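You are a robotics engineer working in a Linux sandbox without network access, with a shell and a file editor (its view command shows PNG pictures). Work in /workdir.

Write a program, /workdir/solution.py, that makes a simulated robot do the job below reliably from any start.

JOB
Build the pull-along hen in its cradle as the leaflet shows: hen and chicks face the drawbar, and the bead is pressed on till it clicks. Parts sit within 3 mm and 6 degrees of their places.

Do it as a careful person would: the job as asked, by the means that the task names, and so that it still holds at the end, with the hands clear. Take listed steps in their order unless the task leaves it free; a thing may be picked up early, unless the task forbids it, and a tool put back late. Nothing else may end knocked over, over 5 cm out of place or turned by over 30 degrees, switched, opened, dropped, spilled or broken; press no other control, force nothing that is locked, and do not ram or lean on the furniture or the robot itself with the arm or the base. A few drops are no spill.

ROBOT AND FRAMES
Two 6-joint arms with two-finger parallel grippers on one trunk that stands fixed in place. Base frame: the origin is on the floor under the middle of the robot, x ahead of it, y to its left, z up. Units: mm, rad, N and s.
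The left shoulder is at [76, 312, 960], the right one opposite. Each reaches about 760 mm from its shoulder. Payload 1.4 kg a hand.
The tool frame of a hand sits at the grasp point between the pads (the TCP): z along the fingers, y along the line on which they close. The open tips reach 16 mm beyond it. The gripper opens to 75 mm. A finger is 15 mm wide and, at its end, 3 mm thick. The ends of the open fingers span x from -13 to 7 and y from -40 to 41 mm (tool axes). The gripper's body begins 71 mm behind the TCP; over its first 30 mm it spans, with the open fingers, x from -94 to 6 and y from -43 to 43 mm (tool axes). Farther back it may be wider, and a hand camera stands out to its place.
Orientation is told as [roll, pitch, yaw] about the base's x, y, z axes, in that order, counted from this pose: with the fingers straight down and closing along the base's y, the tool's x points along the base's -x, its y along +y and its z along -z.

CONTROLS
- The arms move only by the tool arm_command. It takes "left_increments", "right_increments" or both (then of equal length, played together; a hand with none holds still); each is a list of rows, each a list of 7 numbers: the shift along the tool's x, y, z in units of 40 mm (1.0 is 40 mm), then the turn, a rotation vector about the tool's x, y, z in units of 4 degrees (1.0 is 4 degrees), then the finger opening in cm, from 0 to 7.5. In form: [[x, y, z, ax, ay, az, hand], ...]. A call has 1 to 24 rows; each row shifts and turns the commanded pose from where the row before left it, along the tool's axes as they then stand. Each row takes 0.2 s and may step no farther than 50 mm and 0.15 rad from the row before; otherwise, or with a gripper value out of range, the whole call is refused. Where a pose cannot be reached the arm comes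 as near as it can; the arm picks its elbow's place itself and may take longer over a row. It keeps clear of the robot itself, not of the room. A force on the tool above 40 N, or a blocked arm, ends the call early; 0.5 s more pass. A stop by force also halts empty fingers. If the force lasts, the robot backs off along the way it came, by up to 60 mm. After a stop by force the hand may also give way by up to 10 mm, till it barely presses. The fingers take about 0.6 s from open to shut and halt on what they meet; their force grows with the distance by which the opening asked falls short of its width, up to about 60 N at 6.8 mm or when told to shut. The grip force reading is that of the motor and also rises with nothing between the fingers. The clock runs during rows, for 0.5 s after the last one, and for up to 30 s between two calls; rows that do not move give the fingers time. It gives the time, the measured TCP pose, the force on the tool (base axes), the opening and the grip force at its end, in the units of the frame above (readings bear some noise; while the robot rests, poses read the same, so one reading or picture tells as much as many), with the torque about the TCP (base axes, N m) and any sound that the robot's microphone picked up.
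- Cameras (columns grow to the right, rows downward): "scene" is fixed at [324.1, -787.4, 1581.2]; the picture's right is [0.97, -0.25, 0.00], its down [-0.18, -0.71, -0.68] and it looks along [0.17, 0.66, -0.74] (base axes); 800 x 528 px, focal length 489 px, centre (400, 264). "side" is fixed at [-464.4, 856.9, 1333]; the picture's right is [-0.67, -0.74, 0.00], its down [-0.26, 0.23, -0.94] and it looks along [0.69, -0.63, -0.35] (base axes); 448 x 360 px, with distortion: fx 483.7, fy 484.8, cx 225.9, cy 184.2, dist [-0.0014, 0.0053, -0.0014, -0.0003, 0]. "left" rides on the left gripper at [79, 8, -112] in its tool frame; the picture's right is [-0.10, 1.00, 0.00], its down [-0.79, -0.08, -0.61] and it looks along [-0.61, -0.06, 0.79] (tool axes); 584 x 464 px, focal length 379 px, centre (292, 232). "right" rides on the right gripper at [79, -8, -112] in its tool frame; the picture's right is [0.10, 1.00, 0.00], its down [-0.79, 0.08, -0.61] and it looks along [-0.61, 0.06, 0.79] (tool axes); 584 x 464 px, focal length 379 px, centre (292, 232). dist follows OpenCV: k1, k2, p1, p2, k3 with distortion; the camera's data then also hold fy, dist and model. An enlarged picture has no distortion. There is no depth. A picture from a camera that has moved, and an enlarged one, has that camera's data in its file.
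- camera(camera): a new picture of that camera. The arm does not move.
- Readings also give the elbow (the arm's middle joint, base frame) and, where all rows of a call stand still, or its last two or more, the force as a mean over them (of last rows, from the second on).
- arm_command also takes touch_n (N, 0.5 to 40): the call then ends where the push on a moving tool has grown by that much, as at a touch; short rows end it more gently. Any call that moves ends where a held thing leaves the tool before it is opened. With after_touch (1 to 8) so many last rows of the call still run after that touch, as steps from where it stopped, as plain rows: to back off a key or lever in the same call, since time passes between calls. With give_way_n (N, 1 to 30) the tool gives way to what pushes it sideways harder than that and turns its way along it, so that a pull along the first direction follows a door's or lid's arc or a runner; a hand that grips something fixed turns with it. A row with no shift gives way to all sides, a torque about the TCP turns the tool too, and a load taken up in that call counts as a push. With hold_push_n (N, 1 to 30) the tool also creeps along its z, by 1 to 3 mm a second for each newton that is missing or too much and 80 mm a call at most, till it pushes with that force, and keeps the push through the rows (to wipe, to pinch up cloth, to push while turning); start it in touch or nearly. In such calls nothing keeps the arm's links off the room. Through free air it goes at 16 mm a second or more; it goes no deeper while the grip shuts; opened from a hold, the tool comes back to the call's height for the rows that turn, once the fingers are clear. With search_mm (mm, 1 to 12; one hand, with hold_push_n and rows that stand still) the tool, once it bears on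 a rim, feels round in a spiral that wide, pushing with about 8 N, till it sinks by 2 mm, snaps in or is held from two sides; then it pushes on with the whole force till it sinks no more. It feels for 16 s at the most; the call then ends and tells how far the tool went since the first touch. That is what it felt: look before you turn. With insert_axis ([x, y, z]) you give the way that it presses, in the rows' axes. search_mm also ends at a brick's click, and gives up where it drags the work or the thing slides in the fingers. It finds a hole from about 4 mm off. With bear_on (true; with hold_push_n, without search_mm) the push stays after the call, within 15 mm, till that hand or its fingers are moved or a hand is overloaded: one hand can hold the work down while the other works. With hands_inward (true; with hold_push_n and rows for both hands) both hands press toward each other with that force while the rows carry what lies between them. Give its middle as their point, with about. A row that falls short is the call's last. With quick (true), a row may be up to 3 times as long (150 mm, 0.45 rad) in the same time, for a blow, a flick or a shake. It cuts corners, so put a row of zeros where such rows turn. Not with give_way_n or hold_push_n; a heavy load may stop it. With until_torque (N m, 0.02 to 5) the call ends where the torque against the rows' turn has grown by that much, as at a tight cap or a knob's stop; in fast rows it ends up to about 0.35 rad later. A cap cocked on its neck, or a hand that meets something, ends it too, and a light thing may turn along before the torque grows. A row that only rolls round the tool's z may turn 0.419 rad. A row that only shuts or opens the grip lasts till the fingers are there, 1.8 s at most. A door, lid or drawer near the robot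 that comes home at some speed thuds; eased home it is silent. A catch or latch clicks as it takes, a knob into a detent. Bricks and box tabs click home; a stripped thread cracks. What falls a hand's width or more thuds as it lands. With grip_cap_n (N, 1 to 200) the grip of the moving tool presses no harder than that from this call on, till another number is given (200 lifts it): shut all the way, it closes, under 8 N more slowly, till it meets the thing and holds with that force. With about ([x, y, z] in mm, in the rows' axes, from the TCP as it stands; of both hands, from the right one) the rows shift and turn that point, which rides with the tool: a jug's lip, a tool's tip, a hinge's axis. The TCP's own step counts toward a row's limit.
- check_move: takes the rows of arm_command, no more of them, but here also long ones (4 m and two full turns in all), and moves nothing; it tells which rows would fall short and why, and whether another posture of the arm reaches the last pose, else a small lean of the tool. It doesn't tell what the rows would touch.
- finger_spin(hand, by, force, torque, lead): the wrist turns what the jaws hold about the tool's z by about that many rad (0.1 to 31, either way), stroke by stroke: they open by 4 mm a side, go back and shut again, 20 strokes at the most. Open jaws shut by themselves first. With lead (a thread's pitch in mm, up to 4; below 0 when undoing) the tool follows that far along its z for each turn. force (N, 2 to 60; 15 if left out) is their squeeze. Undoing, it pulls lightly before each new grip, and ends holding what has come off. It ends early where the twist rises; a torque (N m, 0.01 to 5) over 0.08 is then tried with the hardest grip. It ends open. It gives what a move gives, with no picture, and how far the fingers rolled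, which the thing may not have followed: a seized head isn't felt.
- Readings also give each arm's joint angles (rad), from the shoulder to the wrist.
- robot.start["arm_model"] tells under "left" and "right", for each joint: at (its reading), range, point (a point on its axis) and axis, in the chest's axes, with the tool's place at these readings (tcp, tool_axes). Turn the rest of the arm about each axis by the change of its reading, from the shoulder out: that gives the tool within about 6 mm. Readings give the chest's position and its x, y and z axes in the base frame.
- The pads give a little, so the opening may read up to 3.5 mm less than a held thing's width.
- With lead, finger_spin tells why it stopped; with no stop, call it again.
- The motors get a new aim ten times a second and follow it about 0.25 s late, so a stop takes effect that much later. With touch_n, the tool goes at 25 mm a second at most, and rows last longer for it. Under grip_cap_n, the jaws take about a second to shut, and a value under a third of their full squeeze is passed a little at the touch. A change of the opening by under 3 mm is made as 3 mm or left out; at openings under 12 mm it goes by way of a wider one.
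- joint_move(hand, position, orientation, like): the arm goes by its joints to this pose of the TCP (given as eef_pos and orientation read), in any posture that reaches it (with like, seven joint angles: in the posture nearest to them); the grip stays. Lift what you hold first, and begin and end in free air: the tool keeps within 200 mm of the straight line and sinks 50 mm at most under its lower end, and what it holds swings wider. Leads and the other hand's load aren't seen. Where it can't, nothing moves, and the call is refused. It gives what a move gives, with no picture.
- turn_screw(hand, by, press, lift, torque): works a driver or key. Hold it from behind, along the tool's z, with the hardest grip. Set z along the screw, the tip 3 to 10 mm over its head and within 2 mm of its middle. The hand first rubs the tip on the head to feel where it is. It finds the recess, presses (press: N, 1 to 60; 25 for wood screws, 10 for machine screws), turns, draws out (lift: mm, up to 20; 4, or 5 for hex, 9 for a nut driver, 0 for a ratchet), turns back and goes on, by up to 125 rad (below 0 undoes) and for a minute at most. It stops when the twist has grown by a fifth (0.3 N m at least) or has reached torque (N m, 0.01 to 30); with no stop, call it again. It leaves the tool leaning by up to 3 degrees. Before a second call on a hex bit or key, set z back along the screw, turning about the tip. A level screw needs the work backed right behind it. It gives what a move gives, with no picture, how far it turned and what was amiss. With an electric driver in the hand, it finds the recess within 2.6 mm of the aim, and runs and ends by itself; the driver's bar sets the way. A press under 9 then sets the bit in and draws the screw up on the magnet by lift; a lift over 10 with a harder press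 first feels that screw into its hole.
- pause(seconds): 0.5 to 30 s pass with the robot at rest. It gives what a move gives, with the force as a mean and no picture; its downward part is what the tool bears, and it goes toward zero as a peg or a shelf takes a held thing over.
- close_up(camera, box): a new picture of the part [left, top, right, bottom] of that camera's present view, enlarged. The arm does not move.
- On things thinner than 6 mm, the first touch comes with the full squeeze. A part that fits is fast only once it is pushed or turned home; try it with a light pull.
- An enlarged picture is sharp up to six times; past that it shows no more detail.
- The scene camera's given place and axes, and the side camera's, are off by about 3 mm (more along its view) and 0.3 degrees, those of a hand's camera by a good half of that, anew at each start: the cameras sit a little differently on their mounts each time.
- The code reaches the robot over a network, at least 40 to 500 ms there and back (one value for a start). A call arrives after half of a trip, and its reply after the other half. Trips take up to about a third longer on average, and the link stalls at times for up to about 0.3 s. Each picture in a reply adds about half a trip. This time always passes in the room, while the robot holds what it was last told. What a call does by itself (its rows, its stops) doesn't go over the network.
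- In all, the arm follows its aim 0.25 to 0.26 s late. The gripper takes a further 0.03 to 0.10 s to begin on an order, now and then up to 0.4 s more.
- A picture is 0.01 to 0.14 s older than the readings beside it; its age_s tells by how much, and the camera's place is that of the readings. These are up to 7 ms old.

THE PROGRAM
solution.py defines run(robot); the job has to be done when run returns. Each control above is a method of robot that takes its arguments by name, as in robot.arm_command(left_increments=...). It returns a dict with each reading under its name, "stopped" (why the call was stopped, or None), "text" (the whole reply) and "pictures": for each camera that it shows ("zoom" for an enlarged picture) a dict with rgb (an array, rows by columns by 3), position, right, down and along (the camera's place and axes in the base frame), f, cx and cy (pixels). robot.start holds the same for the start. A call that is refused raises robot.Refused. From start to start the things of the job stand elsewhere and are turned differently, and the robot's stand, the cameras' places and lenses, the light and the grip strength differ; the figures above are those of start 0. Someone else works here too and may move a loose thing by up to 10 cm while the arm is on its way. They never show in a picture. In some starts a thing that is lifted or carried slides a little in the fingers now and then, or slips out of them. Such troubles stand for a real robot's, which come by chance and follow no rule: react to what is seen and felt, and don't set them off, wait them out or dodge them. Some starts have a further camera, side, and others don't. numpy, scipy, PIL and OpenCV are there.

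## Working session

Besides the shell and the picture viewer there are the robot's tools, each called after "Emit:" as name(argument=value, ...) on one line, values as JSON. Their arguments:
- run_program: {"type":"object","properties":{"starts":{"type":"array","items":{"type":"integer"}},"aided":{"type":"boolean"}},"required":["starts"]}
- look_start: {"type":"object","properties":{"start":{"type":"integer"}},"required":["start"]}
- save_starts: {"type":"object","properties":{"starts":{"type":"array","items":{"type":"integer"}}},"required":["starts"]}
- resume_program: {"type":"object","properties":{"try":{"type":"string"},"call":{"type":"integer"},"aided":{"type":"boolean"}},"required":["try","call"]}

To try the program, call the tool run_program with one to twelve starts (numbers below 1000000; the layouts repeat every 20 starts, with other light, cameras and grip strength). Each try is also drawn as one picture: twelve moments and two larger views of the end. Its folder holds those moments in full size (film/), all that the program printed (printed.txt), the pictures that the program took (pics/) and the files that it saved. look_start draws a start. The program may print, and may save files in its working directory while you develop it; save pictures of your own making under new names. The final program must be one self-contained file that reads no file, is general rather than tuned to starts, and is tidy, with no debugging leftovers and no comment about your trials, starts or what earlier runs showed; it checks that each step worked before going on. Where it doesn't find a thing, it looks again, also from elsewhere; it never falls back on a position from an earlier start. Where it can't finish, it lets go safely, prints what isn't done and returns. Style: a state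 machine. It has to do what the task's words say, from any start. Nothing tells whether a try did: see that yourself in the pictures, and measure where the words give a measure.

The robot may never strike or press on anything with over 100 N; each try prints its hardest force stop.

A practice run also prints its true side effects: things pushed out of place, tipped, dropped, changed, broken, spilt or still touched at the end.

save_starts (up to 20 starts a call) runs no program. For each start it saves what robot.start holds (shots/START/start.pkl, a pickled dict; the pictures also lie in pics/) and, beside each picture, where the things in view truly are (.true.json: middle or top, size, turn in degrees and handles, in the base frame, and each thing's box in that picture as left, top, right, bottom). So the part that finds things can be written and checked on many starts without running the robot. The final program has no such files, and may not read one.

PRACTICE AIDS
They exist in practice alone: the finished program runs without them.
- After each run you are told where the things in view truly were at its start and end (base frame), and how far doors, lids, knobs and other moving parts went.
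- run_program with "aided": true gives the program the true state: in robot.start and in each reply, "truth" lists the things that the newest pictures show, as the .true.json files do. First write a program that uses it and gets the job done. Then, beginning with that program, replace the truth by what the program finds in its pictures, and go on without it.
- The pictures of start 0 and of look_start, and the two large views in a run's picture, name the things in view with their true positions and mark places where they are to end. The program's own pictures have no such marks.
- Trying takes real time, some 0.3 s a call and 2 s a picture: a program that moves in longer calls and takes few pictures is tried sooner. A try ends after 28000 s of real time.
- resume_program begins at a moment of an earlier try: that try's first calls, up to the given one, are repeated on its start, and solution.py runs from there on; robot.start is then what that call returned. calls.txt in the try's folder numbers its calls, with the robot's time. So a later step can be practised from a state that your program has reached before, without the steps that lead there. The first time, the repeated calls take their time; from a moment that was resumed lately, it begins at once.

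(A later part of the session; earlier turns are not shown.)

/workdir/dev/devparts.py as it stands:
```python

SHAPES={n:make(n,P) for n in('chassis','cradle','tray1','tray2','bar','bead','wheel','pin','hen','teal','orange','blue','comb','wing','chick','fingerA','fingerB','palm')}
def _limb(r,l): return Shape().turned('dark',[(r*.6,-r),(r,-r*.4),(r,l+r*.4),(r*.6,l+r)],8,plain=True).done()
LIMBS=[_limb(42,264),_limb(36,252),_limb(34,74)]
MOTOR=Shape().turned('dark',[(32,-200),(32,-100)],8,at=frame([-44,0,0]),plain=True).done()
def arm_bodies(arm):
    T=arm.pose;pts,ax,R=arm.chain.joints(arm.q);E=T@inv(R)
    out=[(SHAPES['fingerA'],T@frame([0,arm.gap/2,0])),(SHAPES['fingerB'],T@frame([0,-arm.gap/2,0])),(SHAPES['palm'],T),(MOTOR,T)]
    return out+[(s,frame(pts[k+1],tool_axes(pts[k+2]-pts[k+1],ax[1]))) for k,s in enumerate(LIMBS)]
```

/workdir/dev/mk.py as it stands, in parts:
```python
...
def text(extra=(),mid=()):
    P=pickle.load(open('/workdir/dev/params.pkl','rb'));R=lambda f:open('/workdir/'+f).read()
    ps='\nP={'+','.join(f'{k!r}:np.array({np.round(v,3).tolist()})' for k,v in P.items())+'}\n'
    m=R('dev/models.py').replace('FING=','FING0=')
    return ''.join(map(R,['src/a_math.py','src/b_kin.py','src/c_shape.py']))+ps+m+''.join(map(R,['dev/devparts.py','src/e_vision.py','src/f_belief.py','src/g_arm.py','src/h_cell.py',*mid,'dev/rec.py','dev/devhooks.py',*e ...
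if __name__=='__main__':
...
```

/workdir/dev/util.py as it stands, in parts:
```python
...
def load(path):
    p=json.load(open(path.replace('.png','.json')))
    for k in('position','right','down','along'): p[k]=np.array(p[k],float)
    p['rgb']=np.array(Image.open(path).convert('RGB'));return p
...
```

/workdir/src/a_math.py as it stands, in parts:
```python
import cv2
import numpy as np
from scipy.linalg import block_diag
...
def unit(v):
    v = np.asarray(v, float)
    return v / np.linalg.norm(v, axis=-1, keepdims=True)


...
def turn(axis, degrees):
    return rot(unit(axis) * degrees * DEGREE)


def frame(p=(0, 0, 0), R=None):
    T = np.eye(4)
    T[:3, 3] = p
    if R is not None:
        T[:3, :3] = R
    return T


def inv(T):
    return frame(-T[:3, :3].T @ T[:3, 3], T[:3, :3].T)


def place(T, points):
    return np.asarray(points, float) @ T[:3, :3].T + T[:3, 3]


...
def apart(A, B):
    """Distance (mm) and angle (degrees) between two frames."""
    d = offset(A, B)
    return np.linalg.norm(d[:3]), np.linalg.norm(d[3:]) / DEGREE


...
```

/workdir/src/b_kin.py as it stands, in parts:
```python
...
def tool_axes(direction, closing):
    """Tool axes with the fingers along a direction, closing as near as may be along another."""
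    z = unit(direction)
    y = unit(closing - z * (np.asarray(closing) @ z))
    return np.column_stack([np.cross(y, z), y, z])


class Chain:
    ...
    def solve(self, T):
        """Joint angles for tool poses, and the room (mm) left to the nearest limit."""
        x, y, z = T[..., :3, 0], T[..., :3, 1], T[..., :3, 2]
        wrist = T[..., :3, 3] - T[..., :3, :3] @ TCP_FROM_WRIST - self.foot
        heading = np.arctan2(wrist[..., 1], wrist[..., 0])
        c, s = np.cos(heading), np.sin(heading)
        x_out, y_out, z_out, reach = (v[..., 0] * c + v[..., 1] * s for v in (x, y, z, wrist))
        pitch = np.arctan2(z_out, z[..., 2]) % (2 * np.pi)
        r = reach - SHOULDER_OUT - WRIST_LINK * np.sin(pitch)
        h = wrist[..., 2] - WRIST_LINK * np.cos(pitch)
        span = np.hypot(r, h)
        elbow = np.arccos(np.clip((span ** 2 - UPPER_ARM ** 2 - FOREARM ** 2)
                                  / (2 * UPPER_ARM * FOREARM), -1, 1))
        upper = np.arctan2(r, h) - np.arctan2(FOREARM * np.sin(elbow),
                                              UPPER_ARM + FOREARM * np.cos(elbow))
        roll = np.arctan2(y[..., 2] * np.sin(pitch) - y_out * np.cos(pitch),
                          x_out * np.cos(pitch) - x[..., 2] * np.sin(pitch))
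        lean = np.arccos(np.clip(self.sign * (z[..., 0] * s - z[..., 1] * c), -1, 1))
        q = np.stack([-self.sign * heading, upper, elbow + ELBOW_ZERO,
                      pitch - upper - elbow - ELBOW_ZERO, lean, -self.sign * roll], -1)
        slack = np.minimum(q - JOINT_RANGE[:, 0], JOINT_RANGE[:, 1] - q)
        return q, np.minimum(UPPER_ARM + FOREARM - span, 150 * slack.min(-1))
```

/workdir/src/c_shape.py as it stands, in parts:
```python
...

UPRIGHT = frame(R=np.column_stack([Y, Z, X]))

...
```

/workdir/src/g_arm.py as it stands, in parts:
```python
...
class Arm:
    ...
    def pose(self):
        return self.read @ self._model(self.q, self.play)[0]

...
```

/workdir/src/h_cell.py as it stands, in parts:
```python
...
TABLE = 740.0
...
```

View /tmp/a.png

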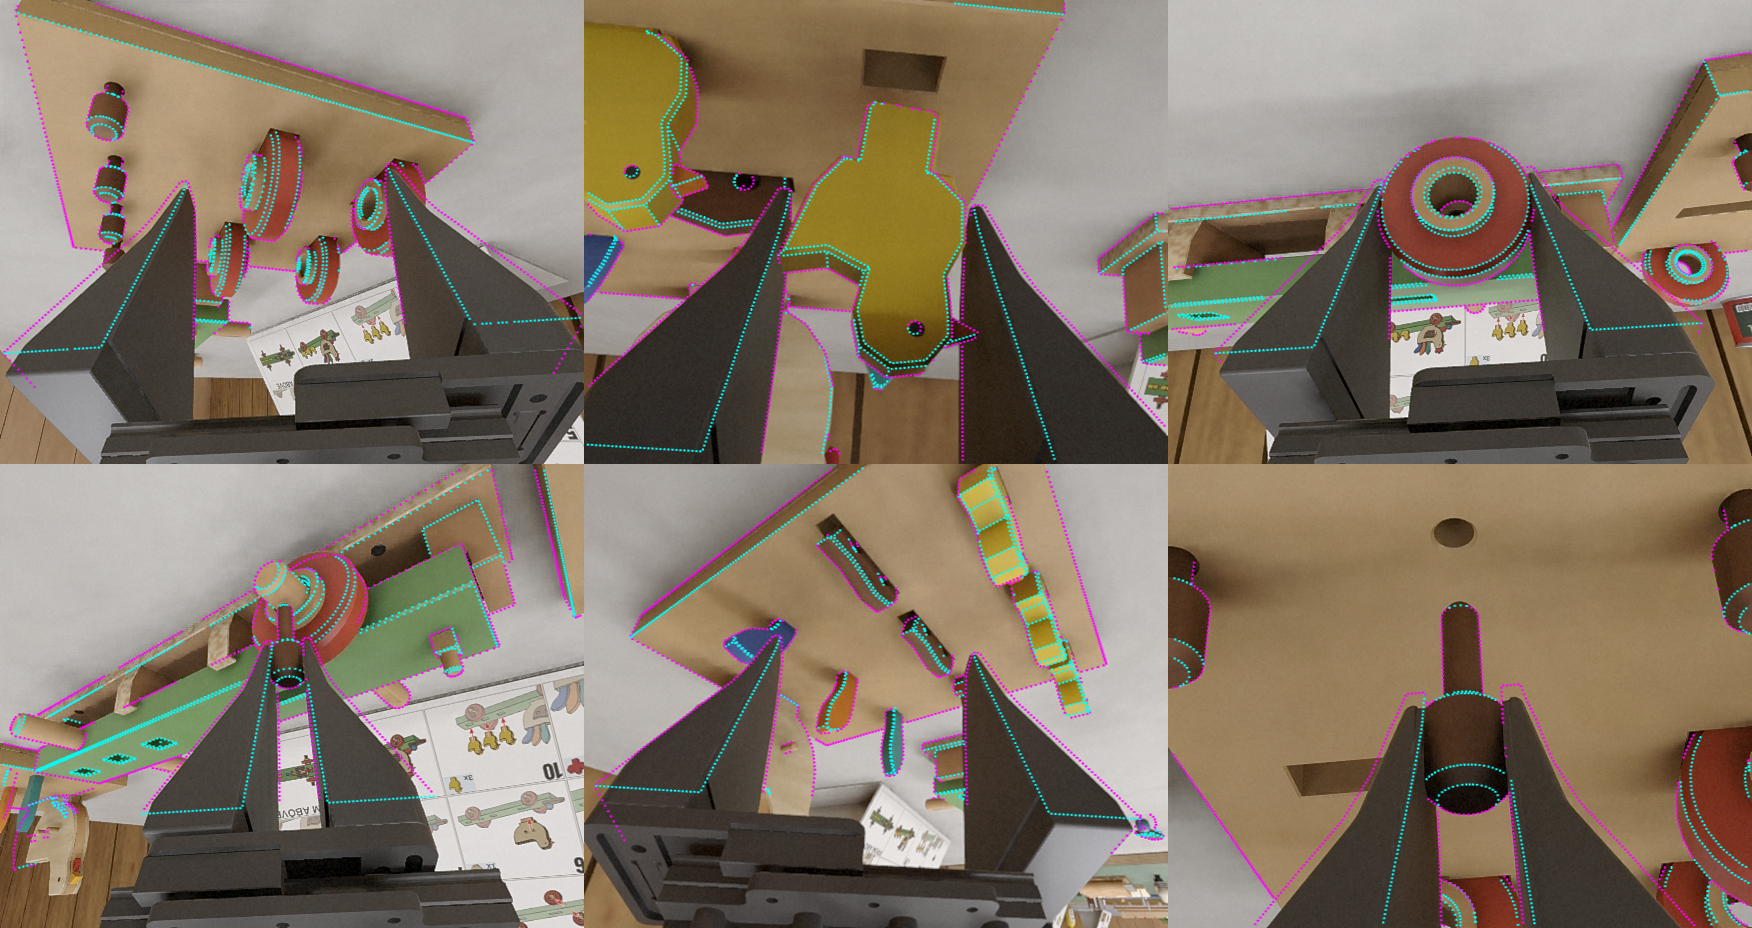

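```bash
cd /workdir && python3 - <<'E'
import pickle,numpy as np
P=pickle.load(open('/tmp/P.pkl','rb'));Q=pickle.load(open('dev/params.pkl','rb'))
P['wingx']=np.array([5,1,13,4.3,.5]);P['bead']=Q['bead'];P['wheel'][5]=.3;P['barh'][[1,3,6]]=.3
pickle.dump(P,open('dev/params.pkl','wb'))
s=open('src/c_shape.py').read()
s+='''
    @cached_property
    def cloud(self):
        """Points all over the surface, about GRAIN apart."""
        found = [np.linspace(a, b, int(np.linalg.norm(b - a) / GRAIN * 1.3) + 2)
                 for a, b in self.points[self.edges]]
        for loops, anchor, normal in zip(self.loops, self.anchors, self.normals):
            side = self.points[loops[0][1]] - self.points[loops[0][0]]
            face = frame(anchor, tool_axes(normal, side))
            flat = [place(inv(face), self.points[loop])[:, :2] / GRAIN for loop in loops]
            low = flat[0].min(0)
            mask = np.zeros(np.ceil(flat[0].max(0) - low).astype(int)[::-1] * 4 + 1, np.uint8)
            cv2.fillPoly(mask, [np.round((p - low) * 4).astype(np.int32) for p in flat], 1)
            v, u = np.nonzero(mask[2::4, 2::4])
            found.append(place(face, np.c_[u + 0.5 + low[0], v + 0.5 + low[1], 0 * u] * GRAIN))
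        return thinned(np.concatenate(found), 0.6 * GRAIN)

    @cached_property
    def sparse(self):
        return thinned(self.cloud, 3 * GRAIN)
'''
s=s.replace("UPRIGHT = frame(",'''def thinned(points, cell):
    return points[np.unique(np.round(points / cell), axis=0, return_index=True)[1]]


GRAIN = 2.0
UPRIGHT = frame(''')
open('src/c_shape.py','w').write(s)
s=open('src/a_math.py').read()
s=s.replace("import cv2\n","from functools import cached_property, lru_cache\n\nimport cv2\n",1)
open('src/a_math.py','w').write(s)
s=open('src/b_kin.py').read()
s=s.replace("150 * slack.min(-1)","110 * slack.min(-1)")
open('src/b_kin.py','w').write(s)
s=open('dev/devparts.py').read()
s+="FINGER=P['finger']\n"
open('dev/devparts.py','w').write(s)
E
cat > src/i_plan.py <<'E'


# ---------------------------------------------------------------- keeping clear

TIP = 16.0
CAMERA_AT = np.array([79.0, 0.0, -112.0])


def finger_at(z):
    """The finger's span along the tool's x, and its inner and outer face, at some z."""
    return [np.interp(-z, -FINGER[:, 0], column) for column in FINGER[:, 1:].T]


def fill_hand():
    """Balls that fill a shut hand: middle, radius, and the way each goes as the hand opens."""
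    balls, z = [], TIP - 1.3
    while z > -58:
        back, front, inner, outer = finger_at(z)
        r = (outer - inner) / 2
        for x in np.linspace(back + r, front - 0.8 * r, int((front - back) / (1.3 * r)) + 1):
            balls += [(x, side * (inner + r), z, 1.05 * r, side) for side in (1, -1)]
        z -= 1.2 * r
    balls += [(x, y, z, 18, 0) for x in (-83, -57, -31, -5) for y in (-35, 0, 35) for z in (-70, -90)]
    balls += [(-44, 0, z, 42, 0) for z in (-125, -160, -195)]
    balls += [(*CAMERA_AT, 28, 0), (45, 0, -112, 16, 0), (15, 0, -112, 16, 0)]
    return np.array(balls)


HAND = fill_hand()


def hand_balls(tools, gaps):
    """The hand's balls (x, y, z, radius) for some tool poses and openings."""
    local = HAND[:, :3] + np.multiply.outer(np.asarray(gaps) / 2, np.outer(HAND[:, 4], Y))
    middles = local @ np.swapaxes(tools[..., :3, :3], -1, -2) + tools[..., None, :3, 3]
    return np.concatenate([middles, np.broadcast_to(HAND[:, 3:4], middles.shape[:-1] + (1,))], -1)


def limb_balls(arm, q):
    joints = arm.chain.joints(q)[0]
    return np.vstack([np.c_[np.linspace(joints[k], joints[k + 1], count), np.full(count, radius)]
                      for k, count, radius in ((1, 7, 48), (2, 8, 40), (3, 3, 44))])


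def arm_balls(arm, tool, gap):
    return np.vstack([hand_balls(tool, gap), limb_balls(arm, arm.chain.solve(tool)[0])])


def between_balls(these, those):
    """The least distance between two sets of balls; the first may be a stack of sets."""
    these, those = these[..., these.reshape(-1, *these.shape[-2:])[0, :, 3] > 3, :], those[those[:, 3] > 3]
    far = np.linalg.norm(these[..., None, :3] - those[:, :3], axis=-1)
    return (far - these[..., None, 3] - those[:, 3]).min((-1, -2))


class Obstacles:
    """The table and some things on it."""

    def __init__(self, things):
        self.fine, self.coarse = (
            cKDTree(np.concatenate([place(t.pose, getattr(t.shape, grain)) for t in things]),
                    balanced_tree=False, compact_nodes=False) for grain in ("cloud", "sparse"))

    def clearance(self, balls, most=6.0):
        """The least room around each set of balls."""
        room = np.minimum(balls[..., 2] - balls[..., 3] - TABLE, most)
        radii = balls.reshape(-1, *balls.shape[-2:])[0, :, 3]
        for tree, low, high in ((self.fine, 0, 4), (self.fine, 4, 8), (self.coarse, 8, 20),
                                (self.coarse, 20, 99)):
            chosen = (radii > low) & (radii <= high)
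            if chosen.any():
                far = tree.query(balls[..., chosen, :3], eps=0.05,
                                 distance_upper_bound=radii[chosen].max() + most)[0]
                room[..., chosen] = np.minimum(room[..., chosen], far - radii[chosen])
        return room.min(-1)


# ---------------------------------------------------------------- choosing grips

def slanted(degrees):
    """A direction in the plane of an upright part, from its front round to its top."""
    return turn(X, degrees) @ Y


# For each kind: a point between the fingers, the line on which they close, and a cost.
PINCHES = {
    "wheel": [((x, 0, 0), Y, 0.25 * abs(x)) for x in (0, 2, 4)] + [((0, 0, 21), X, 1.5)],
    "pin": [((0, 0, 27), Y, 0), ((0, 0, 30), Y, 0.5)],
    "bar": [((0, y, 5.5), X, cost) for y, cost in ((8, 0.3), (19, 0), (32, 0.3))],
    "bead": [((0, 0, 12.5), Y, 0)],
    "hen": [((0, y, z), X, 0) for y, z in ((40, 106), (-20, 66), (18, 72), (44, 60), (-46, 62))]
           + [((x, 5, 46.5), Y, 2) for x in (-19, 19)] + [((0, 45, 105.3), Y, 5)],
    "wing": [((0, y, z), X, 0) for y, z in ((4, 10), (17, 9), (-18, 7), (2, -11))]
            + [((0, -0.6, 8), slanted(-9), 2), ((0, 6.3, -1), slanted(80), 1),
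               ((0, 1, -0.5), slanted(97), 1.5), ((0, 4, 1), slanted(52), 2.5),
               ((0, 0, 2), slanted(22), 2.5)],
    "teal": [((0, -2, 42), X, 0), ((0, -1, 26), X, 0.3), ((0, -2, 39.4), Y, 1)],
    "orange": [((0, -11, 42), X, 0), ((0, -4, 26), X, 0.3), ((0, -9.5, 37.4), slanted(21), 1)],
    "blue": [((0, -18, 31), X, 0), ((0, -7, 19), X, 0.3), ((0, -12, 26), slanted(50), 1),
             ((0, -8, 20), slanted(33), 1.5)],
    "comb": [((0, 0.4, 13), X, 0), ((0, 0.4, 9.5), Y, 1.5)],
    "chick": [((0, 7.5, 36), X, 0), ((0, 0, 15), X, 0), ((0, 0, 15.5), Y, 2), ((0, 1, 30), slanted(10), 3)],
}
GRIP_DEPTHS = ((4.5, 0.8), (8.0, 0.0), (13.0, 0.2))


class Grips:
    """Some ways to hold a part: tool frames in its own frame, their widths and their costs."""

    def __init__(self, frames, widths, costs):
        self.frames, self.widths, self.costs = np.array(frames), np.array(widths), np.array(costs)


@lru_cache(None)
def grips_for(kind):
    """Every approach to every pinch with which the pads meet the part at that pinch first."""
    found = []
    for point, closing, cost in PINCHES[kind]:
        cloud = SHAPES[kind].cloud - point
        across = cloud @ closing
        on_line = across[np.linalg.norm(cloud - np.outer(across, closing), axis=1) < 2.2]
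        low, high = on_line.min(), on_line.max()
        beyond = cloud[(across > high + 0.8) | (across < low - 0.8)]
        excess = np.abs(beyond @ closing - (low + high) / 2) - (high - low) / 2
        start = unit(np.cross(closing, Y if abs(closing[0]) > 0.5 else X))
        for angle, side, (depth, extra) in product(range(0, 360, 6), (1, -1), GRIP_DEPTHS):
            axes = tool_axes(turn(closing, angle) @ start, side * closing)
            pad = np.array([np.mean(finger_at(TIP - depth)[:2]) * 0.7, 0, TIP - depth])
            x, _, z = (beyond @ axes + pad).T
            back, front, inner, _ = finger_at(z)
            if np.any((z < TIP + 1) & (x > back - 1) & (x < front + 1) & (excess > inner + 0.8)):
                continue
            tool = frame(point + closing * (low + high) / 2 - axes @ pad, axes)
            local = place(inv(tool), SHAPES[kind].sparse)
            if local[:, 2].min() > -46 or not np.any((local[:, 2] < -46) & (local[:, 0] > -100)
                                                    & ((local[:, 0] < 12) | (local[:, 2] < -90))):
                found.append((tool, high - low, cost + extra))
    return Grips(*zip(*found))


@lru_cache(None)
def likenesses(kind):
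    """The turns that leave a part looking the same."""
    if kind == "wheel":
        return np.array([frame(R=turn(X, a) @ turn(Z, b)) for a in range(0, 360, 12) for b in (0, 180)])
    if kind in ("pin", "bead"):
        return np.array([frame(R=turn(Z, a)) for a in range(0, 360, 12)])
    if kind == "bar":
        return np.array([frame(), frame([0, 0, 8.9], turn(Y, 180))])
    return np.eye(4)[None]


BACK_OFF, HOVER = 32.0, 7.0
TAKING_PLAY, LEAVING_PLAY = 10.0, 7.0
LEAST_ROOM = 7.0


class Stop:
    """What it costs one arm to take or leave a part somewhere, by grip and by the part's pose.

    way is the shift that frees the part there. Clearance is only worked out when asked for.
    """

    def __init__(self, arm, grips, poses, costs, way, play, obstacles, least=0.4):
        self.grips, self.way, self.play, self.obstacles, self.least = grips, way, play, obstacles, least
        self.tools = poses[None] @ grips.frames[:, None]
        self.cost = np.full(self.tools.shape[:2], np.inf)
        self.checked = np.zeros(self.cost.shape, bool)
        sane = (self.tools[..., 2, 2] < 0.25) & (self.tools[..., 2, :] @ [*CAMERA_AT, 1] > TABLE + 28)
        tools = self.tools[sane]
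        q, room = arm.chain.solve(tools)
        for other in (frame(way) @ tools, tools @ frame(-BACK_OFF * Z)):
            room = np.minimum(room, arm.chain.solve(other)[1] + 3)
        strain = 0.35 * (q[:, 4] - np.pi / 2) ** 2 + 0.1 * q[:, 5] ** 2 + 0.8 * (1 + tools[:, 2, 2])
        self.cost[sane] = np.where(room > LEAST_ROOM + 4 * (least - 0.4),
                                   3 * np.exp((LEAST_ROOM - np.maximum(room, 0)) / 8) + strain, np.inf)
        self.cost += costs

    def check(self, grips, poses):
        fresh = ~self.checked[grips, poses]
        grips, poses = grips[fresh], poses[fresh]
        self.checked[grips, poses] = True
        tools, shut = self.tools[grips, poses], self.grips.widths[grips] - 1.5
        wide = shut + 1.5 + self.play
        room = np.full(len(grips), 6.0)
        for at, gaps in ((tools, wide), (tools, shut), (tools @ frame(-0.4 * BACK_OFF * Z), wide),
                         (tools @ frame(-BACK_OFF * Z), wide), (frame(self.way / 2) @ tools, shut),
                         (frame(self.way) @ tools, shut)):
            left = room > self.least
            if left.any():
                room[left] = np.minimum(room[left], self.obstacles.clearance(hand_balls(at[left], gaps[left])))
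        self.cost[grips, poses] += np.where(room > self.least, 6 * np.exp(-room / 1.6), np.inf)


def best_grip(grips, stops, limit=np.inf):
    """The cheapest grip for some stops: its cost, its number, and the pose chosen at each stop."""
    for effort in count():
        hoped = [stop.cost + ~stop.checked * 0.02 * effort for stop in stops]
        total = grips.costs + sum(cost.min(1) for cost in hoped)
        order = np.argsort(total)[:60]
        order = order[total[order] < limit]
        if not len(order):
            return np.inf, None, None
        chosen = [cost[order].argmin(1) for cost in hoped]
        if all(stop.checked[order[0], poses[0]] for stop, poses in zip(stops, chosen)):
            return total[order[0]], order[0], [poses[0] for poses in chosen]
        for stop, poses in zip(stops[::-1], chosen[::-1]):
            stop.check(order, poses)
            left = np.isfinite(stop.cost[order, poses])
            order, chosen[0] = order[left], chosen[0][left]
E
sed -i 's/^from functools import cached_property, lru_cache/from functools import cached_property, lru_cache\nfrom itertools import count, product/' src/a_math.py
grep -n "count" src/*.py | grep -v "self.count" | head -20
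```

```text
src/a_math.py:2:from itertools import count, product
src/c_shape.py:33:def circle(x, y, radius, count=20):
src/c_shape.py:34:    a = np.arange(count) * 2 * np.pi / count
src/c_shape.py:93:    def turned(self, paint, profile, count=20, **how):
src/c_shape.py:94:        return self.loft(paint, [(circle(0, 0, r, count), z) for r, z in profile], **how)
src/e_vision.py:20:    """How well hues match paints, 0 to 1; strength of colour counts less than its kind."""
src/e_vision.py:154:        count = np.where(seen < 2.0, 0, np.maximum(1, np.round(seen / spacing))).astype(int)
src/e_vision.py:155:        edge = np.repeat(chosen, count)
src/e_vision.py:156:        share = np.concatenate([(np.arange(n) + 0.5) / n for n in count if n] + [np.zeros(0)])
src/g_arm.py:94:            count = int(max(1, np.ceil(max(distance / pace, angle / min(8.0, pace / 4)))))
src/g_arm.py:95:            way = [between(here, goal, k / count) for k in range(count + 1)]
src/h_cell.py:97:    def measure(self, shot, node, group=None, support=0.7, count=15):
src/h_cell.py:100:        if fit.support < support or fit.count < count:
src/i_plan.py:41:    return np.vstack([np.c_[np.linspace(joints[k], joints[k + 1], count), np.full(count, radius)]
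src/i_plan.py:42:                      for k, count, radius in ((1, 7, 48), (2, 8, 40), (3, 3, 44))])
src/i_plan.py:197:    for effort in count():
```

```bash
cd /workdir && ls -la . src dev && cat dev/mk.py
```

```text
.:
total 112
drwxr-xr-x  8 agent agent  4096 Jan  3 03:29 .
drwxr-xr-x 22 root  root   4096 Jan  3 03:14 ..
-rwxr-xr-x  1 agent agent   116 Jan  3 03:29 build.sh
drwxr-xr-x  2 agent agent  4096 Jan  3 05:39 dev
-rw-r--r--  1 agent agent   632 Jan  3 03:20 mont.py
drwxr-xr-x  2 agent agent  4096 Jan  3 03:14 pics
drwxr-xr-x 17 agent agent  4096 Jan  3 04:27 runs
drwxr-xr-x 22 agent agent  4096 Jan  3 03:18 shots
-rw-r--r--  1 agent agent 67180 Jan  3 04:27 solution.py
drwxr-xr-x  2 agent agent  4096 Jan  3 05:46 src
drwxr-xr-x  3 agent agent  4096 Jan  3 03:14 start0

dev:
total 1496
drwxr-xr-x 2 agent agent   4096 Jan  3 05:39 .
drwxr-xr-x 8 agent agent   4096 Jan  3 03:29 ..
-rw-r--r-- 1 agent agent   4051 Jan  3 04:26 devhooks.py
-rw-r--r-- 1 agent agent    751 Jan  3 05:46 devparts.py
-rw-r--r-- 1 agent agent  15868 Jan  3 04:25 e_vision_old.py
-rw-r--r-- 1 agent agent   2231 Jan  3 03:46 errfit.py
-rw-r--r-- 1 agent agent   3113 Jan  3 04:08 errfit2.py
-rw-r--r-- 1 agent agent   1880 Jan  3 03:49 exp1.py
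-rw-r--r-- 1 agent agent   3199 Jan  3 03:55 exp2.py
-rw-r--r-- 1 agent agent   5404 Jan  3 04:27 exp3.py
-rw-r--r-- 1 agent agent 157984 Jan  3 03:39 hand007.pkl
-rw-r--r-- 1 agent agent 602878 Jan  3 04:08 hand009_2.pkl
-rw-r--r-- 1 agent agent 602818 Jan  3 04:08 hand009_7.pkl
-rw-r--r-- 1 agent agent   1860 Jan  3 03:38 handfit.py
-rw-r--r-- 1 agent agent   5700 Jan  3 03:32 k.py
-rw-r--r-- 1 agent agent    738 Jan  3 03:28 kin0.py
-rw-r--r-- 1 agent agent    675 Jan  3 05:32 lib.py
-rw-r--r-- 1 agent agent   1004 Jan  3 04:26 mk.py
-rw-r--r-- 1 agent agent   3921 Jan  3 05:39 models.py
-rw-r--r-- 1 agent agent   4324 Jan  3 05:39 opt.py
-rw-r--r-- 1 agent agent   5106 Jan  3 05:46 params.pkl
-rw-r--r-- 1 agent agent   2181 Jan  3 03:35 params0.py
-rw-r--r-- 1 agent agent   4620 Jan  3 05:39 params_v1.pkl
-rw-r--r-- 1 agent agent    866 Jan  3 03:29 rec.py
-rw-r--r-- 1 agent agent   1744 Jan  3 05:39 refit.py
-rw-r--r-- 1 agent agent   1075 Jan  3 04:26 replay_cal.py
-rw-r--r-- 1 agent agent  10963 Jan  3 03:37 scenefit.pkl
-rw-r--r-- 1 agent agent   2477 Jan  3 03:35 shapefit.py
-rw-r--r-- 1 agent agent   6336 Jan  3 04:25 shapeopt.py
-rw-r--r-- 1 agent agent   1136 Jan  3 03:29 simple.py
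-rw-r--r-- 1 agent agent   3060 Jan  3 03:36 util.py

src:
total 72
drwxr-xr-x 2 agent agent  4096 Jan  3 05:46 .
drwxr-xr-x 8 agent agent  4096 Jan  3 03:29 ..
-rw-r--r-- 1 agent agent  1985 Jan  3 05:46 a_math.py
-rw-r--r-- 1 agent agent  3556 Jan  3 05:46 b_kin.py
-rw-r--r-- 1 agent agent  5740 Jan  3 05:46 c_shape.py
-rw-r--r-- 1 agent agent 16320 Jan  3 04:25 e_vision.py
-rw-r--r-- 1 agent agent  3087 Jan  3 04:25 f_belief.py
-rw-r--r-- 1 agent agent  6423 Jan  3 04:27 g_arm.py
-rw-r--r-- 1 agent agent  4503 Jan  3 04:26 h_cell.py
-rw-r--r-- 1 agent agent 10118 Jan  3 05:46 i_plan.py
"python3 dev/mk.py exp.py : builds a dev solution.py"
import sys,pickle,os,numpy as np
os.chdir('/workdir')
def text(extra=(),mid=()):
    P=pickle.load(open('/workdir/dev/params.pkl','rb'));R=lambda f:open('/workdir/'+f).read()
    ps='\nP={'+','.join(f'{k!r}:np.array({np.round(v,3).tolist()})' for k,v in P.items())+'}\n'
    m=R('dev/models.py').replace('FING=','FING0=')
    return ''.join(map(R,['src/a_math.py','src/b_kin.py','src/c_shape.py']))+ps+m+''.join(map(R,['dev/devparts.py','src/e_vision.py','src/f_belief.py','src/g_arm.py','src/h_cell.py',*mid,'dev/rec.py','dev/devhooks.py',*extra]))
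if __name__=='__main__':
    sys.path.insert(0,'dev');os.chdir('dev');import shapefit;os.chdir('..')
    G={st:[g.round(5).tolist() for g in shapefit.tray_truth(st)] for st in range(20)}
    key={tuple(shapefit.truth(st)['walnut drawbar'][0]['centre'][:2]):G[st] for st in range(20)}
    t=text(sys.argv[1:])+'\nTRAYS='+repr(key)+'\n';compile(t,'solution.py','exec');open('solution.py','w').write(t)
```

```bash
cd /workdir && cat src/a_math.py src/b_kin.py src/c_shape.py
```

```text
from functools import cached_property, lru_cache
from itertools import count, product

import cv2
import numpy as np
from scipy.linalg import block_diag
from scipy.spatial import cKDTree
from scipy.spatial.transform import Rotation

X, Y, Z = np.eye(3)
DEGREE = np.pi / 180


# ---------------------------------------------------------------- frames

def unit(v):
    v = np.asarray(v, float)
    return v / np.linalg.norm(v, axis=-1, keepdims=True)


def rot(vec):
    return cv2.Rodrigues(np.asarray(vec, float))[0]


def rotvec(R):
    return Rotation.from_matrix(R).as_rotvec()


def turn(axis, degrees):
    return rot(unit(axis) * degrees * DEGREE)


def frame(p=(0, 0, 0), R=None):
    T = np.eye(4)
    T[:3, 3] = p
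    if R is not None:
        T[:3, :3] = R
    return T


def inv(T):
    return frame(-T[:3, :3].T @ T[:3, 3], T[:3, :3].T)


def place(T, points):
    return np.asarray(points, float) @ T[:3, :3].T + T[:3, 3]


def shifted(T, by):
    """T after a shift along the axes in which it is given."""
    return frame(by) @ T


def nudged(T, step):
    """T after a shift and a turn, both along its own axes."""
    return T @ frame(step[:3], rot(step[3:]))


def offset(A, B):
    """The step that takes A to B, along A's axes."""
    D = inv(A) @ B
    return np.r_[D[:3, 3], rotvec(D[:3, :3])]


def apart(A, B):
    """Distance (mm) and angle (degrees) between two frames."""
    d = offset(A, B)
    return np.linalg.norm(d[:3]), np.linalg.norm(d[3:]) / DEGREE


def between(A, B, share):
    return nudged(A, offset(A, B) * share)


def yaw_of(T):
    return np.arctan2(T[1, 0] - T[0, 1], T[0, 0] + T[1, 1]) / DEGREE


def spread(mm, degrees):
    """Standard deviations of a frame's shift and turn."""
    return np.r_[np.ones(3) * mm, np.ones(3) * degrees * DEGREE]


def twists(T):
    """Turns a small step along T's own axes into a twist about the origin."""
    R = T[:3, :3]
    return np.block([[R, np.cross(T[:3, 3], R.T).T], [np.zeros((3, 3)), R]])


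# ---------------------------------------------------------------- kinematics

HAND_DOWN = np.diag([-1.0, 1.0, -1.0])
UPPER_ARM, FOREARM, WRIST_LINK = 264.0, 252.24, 74.0
SHOULDER_OUT, ELBOW_ZERO = 20.0, 0.2402
TCP_FROM_WRIST = np.array([44.0, 0.0, 166.3])
JOINT_RANGE = np.array([[-2.583, 3.019], [-1.535, 2.059], [0.035, 3.054],
                        [-1.535, 1.535], [0.2, 2.94], [-2.059, 2.059]])


def tool_axes(direction, closing):
    """Tool axes with the fingers along a direction, closing as near as may be along another."""
    z = unit(direction)
    y = unit(closing - z * (np.asarray(closing) @ z))
    return np.column_stack([np.cross(y, z), y, z])


class Chain:
    """The links of one arm: joint angles to tool pose and back."""

    def __init__(self, side, foot):
        self.sign = 1.0 if side == "left" else -1.0
        self.foot = np.asarray(foot, float)

    def joints(self, q):
        """A point on each joint's axis, the axes, and the tool's frame."""
        c, s = np.cos(q[0]), -self.sign * np.sin(q[0])
        out, across = np.array([c, s, 0.0]), np.array([-s, c, 0.0])
        pitch = q[1] + q[2] + q[3]
        upper, fore, link, fifth = (out * np.sin(a) + Z * np.cos(a) for a in
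                                    (q[1], q[1] + q[2] - ELBOW_ZERO, pitch, pitch + np.pi / 2))
        shoulder = self.foot + SHOULDER_OUT * out
        elbow = shoulder + UPPER_ARM * upper
        bend = elbow + FOREARM * fore
        wrist = bend + WRIST_LINK * link
        z = link * np.sin(q[4]) - self.sign * across * np.cos(q[4])
        y = link * np.cos(q[4]) * self.sign + across * np.sin(q[4])
        c, s = np.cos(q[5]), -self.sign * np.sin(q[5])
        R = np.column_stack([fifth * c + y * s, y * c - fifth * s, z])
        return (np.array([self.foot, shoulder, elbow, bend, wrist, wrist]),
                np.array([-self.sign * Z, across, across, across, -self.sign * fifth, -self.sign * z]),
                frame(wrist + R @ TCP_FROM_WRIST, R))

    def tool(self, q):
        return self.joints(q)[2]

    def solve(self, T):
        """Joint angles for tool poses, and the room (mm) left to the nearest limit."""
        x, y, z = T[..., :3, 0], T[..., :3, 1], T[..., :3, 2]
        wrist = T[..., :3, 3] - T[..., :3, :3] @ TCP_FROM_WRIST - self.foot
        heading = np.arctan2(wrist[..., 1], wrist[..., 0])
        c, s = np.cos(heading), np.sin(heading)
        x_out, y_out, z_out, reach = (v[..., 0] * c + v[..., 1] * s for v in (x, y, z, wrist))
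        pitch = np.arctan2(z_out, z[..., 2]) % (2 * np.pi)
        r = reach - SHOULDER_OUT - WRIST_LINK * np.sin(pitch)
        h = wrist[..., 2] - WRIST_LINK * np.cos(pitch)
        span = np.hypot(r, h)
        elbow = np.arccos(np.clip((span ** 2 - UPPER_ARM ** 2 - FOREARM ** 2)
                                  / (2 * UPPER_ARM * FOREARM), -1, 1))
        upper = np.arctan2(r, h) - np.arctan2(FOREARM * np.sin(elbow),
                                              UPPER_ARM + FOREARM * np.cos(elbow))
        roll = np.arctan2(y[..., 2] * np.sin(pitch) - y_out * np.cos(pitch),
                          x_out * np.cos(pitch) - x[..., 2] * np.sin(pitch))
        lean = np.arccos(np.clip(self.sign * (z[..., 0] * s - z[..., 1] * c), -1, 1))
        q = np.stack([-self.sign * heading, upper, elbow + ELBOW_ZERO,
                      pitch - upper - elbow - ELBOW_ZERO, lean, -self.sign * roll], -1)
        slack = np.minimum(q - JOINT_RANGE[:, 0], JOINT_RANGE[:, 1] - q)
        return q, np.minimum(UPPER_ARM + FOREARM - span, 110 * slack.min(-1))


# ---------------------------------------------------------------- shapes

PAINTS = {
    "green": (84, 120, 60), "red": (150, 38, 28), "walnut": (74, 44, 32),
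    "beech": (172, 122, 74), "birch": (160, 132, 88), "board": (150, 112, 64),
    "teal": (32, 98, 84), "orange": (172, 78, 22), "blue": (42, 58, 116),
    "yellow": (170, 138, 24), "bead": (52, 88, 118), "cradle": (140, 92, 54),
    "dark": (36, 34, 34),
}
PAINT_NAMES = list(PAINTS)


def inset(outline, by):
    """An outline with every side moved to its left."""
    along = unit(np.roll(outline, -1, 0) - outline)
    left = np.c_[-along[:, 1], along[:, 0]]
    before = np.roll(left, 1, 0)
    return outline + by * (left + before) / np.maximum(1 + (left * before).sum(1), 0.4)[:, None]


def wound(outline, sense):
    p = np.asarray(outline, float)
    area = np.sum(p[:, 0] * np.roll(p[:, 1], -1) - p[:, 1] * np.roll(p[:, 0], -1))
    return p if area * sense > 0 else p[::-1]


def oblong(x, y, width, length):
    return np.array([(-1, -1), (1, -1), (1, 1), (-1, 1)]) * [width / 2, length / 2] + [x, y]


def circle(x, y, radius, count=20):
    a = np.arange(count) * 2 * np.pi / count
    return np.c_[x + radius * np.cos(a), y + radius * np.sin(a)]


def thinned(points, cell):
    return points[np.unique(np.round(points / cell), axis=0, return_index=True)[1]]


GRAIN = 2.0
UPRIGHT = frame(R=np.column_stack([Y, Z, X]))


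class Shape:
    """Painted faces of a thing, in its own frame. Plain faces only hide things."""

    def __init__(self):
        self.points, self.loops, self.paints, self.plain = [], [], [], []

    def _ring(self, outline, height, at):
        first = len(self.points)
        self.points.extend(place(at, np.c_[outline, np.full(len(outline), height)]))
        return np.arange(first, len(self.points))

    def _face(self, loops, paint, plain):
        self.loops.append(loops)
        self.paints.append(PAINT_NAMES.index(paint))
        self.plain.append(plain)

    def _walls(self, rings, paint, plain):
        paints = [paint] * len(rings) if isinstance(paint, str) else paint
        for a, b, colour in zip(rings, rings[1:], paints):
            for i in range(len(a)):
                self._face([np.array([a[i - 1], a[i], b[i], b[i - 1]])], colour, plain)

    def slab(self, paint, outline, low, high, bevel=0.0, holes=(), at=np.eye(4), plain=False):
        """An outline drawn out along z; holes are (outline, chamfer) pairs."""
        ends = []
        for edge, cut in [(wound(outline, 1), bevel)] + [(wound(h, -1), c) for h, c in holes]:
            levels = [(edge, low), (edge, high)]
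            if cut:
                small = inset(edge, cut)
                levels = [(small, low), (edge, low + cut), (edge, high - cut), (small, high)]
            rings = [self._ring(o, z, at) for o, z in levels]
            self._walls(rings, paint, plain)
            ends.append((rings[0][::-1], rings[-1]))
        for loops in zip(*ends):
            self._face(list(loops), paint, plain)
        return self

    def loft(self, paint, sections, at=np.eye(4), plain=False, tube=False):
        """Outlines at rising heights, joined; a tube's last one joins its first."""
        rings = [self._ring(o, z, at) for o, z in sections]
        self._walls(rings + rings[:1] if tube else rings, paint, plain)
        if not tube:
            ends = (paint, paint) if isinstance(paint, str) else (paint[0], paint[-1])
            self._face([rings[0][::-1]], ends[0], plain)
            self._face([rings[-1]], ends[1], plain)
        return self

    def turned(self, paint, profile, count=20, **how):
        return self.loft(paint, [(circle(0, 0, r, count), z) for r, z in profile], **how)

    def done(self):
        self.points = np.array(self.points)
        self.paints, self.plain = np.array(self.paints), np.array(self.plain)
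        rims = [self.points[loops[0]] for loops in self.loops]
        self.anchors = np.array([p.mean(0) for p in rims])
        self.normals = unit([np.cross(p - c, np.roll(p, -1, 0) - c).sum(0) + 1e-12
                             for p, c in zip(rims, self.anchors)])
        owner = {(a, b): face for face, loops in enumerate(self.loops)
                 for loop in loops for a, b in zip(loop, np.roll(loop, -1))}
        edges = np.array([(a, b, face, owner[b, a]) for (a, b), face in owner.items() if a < b])
        self.edges, self.edge_faces = edges[:, :2], edges[:, 2:]
        self.sharp = (self.normals[edges[:, 2]] * self.normals[edges[:, 3]]).sum(1) < 0.85
        self.middle = (self.points.min(0) + self.points.max(0)) / 2
        self.radius = np.linalg.norm(self.points - self.middle, axis=1).max()
        return self

    @cached_property
    def cloud(self):
        """Points all over the surface, about GRAIN apart."""
        found = [np.linspace(a, b, int(np.linalg.norm(b - a) / GRAIN * 1.3) + 2)
                 for a, b in self.points[self.edges]]
        for loops, anchor, normal in zip(self.loops, self.anchors, self.normals):
            side = self.points[loops[0][1]] - self.points[loops[0][0]]
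            face = frame(anchor, tool_axes(normal, side))
            flat = [place(inv(face), self.points[loop])[:, :2] / GRAIN for loop in loops]
            low = flat[0].min(0)
            mask = np.zeros(np.ceil(flat[0].max(0) - low).astype(int)[::-1] * 4 + 1, np.uint8)
            cv2.fillPoly(mask, [np.round((p - low) * 4).astype(np.int32) for p in flat], 1)
            v, u = np.nonzero(mask[2::4, 2::4])
            found.append(place(face, np.c_[u + 0.5 + low[0], v + 0.5 + low[1], 0 * u] * GRAIN))
        return thinned(np.concatenate(found), 0.6 * GRAIN)

    @cached_property
    def sparse(self):
        return thinned(self.cloud, 3 * GRAIN)
```

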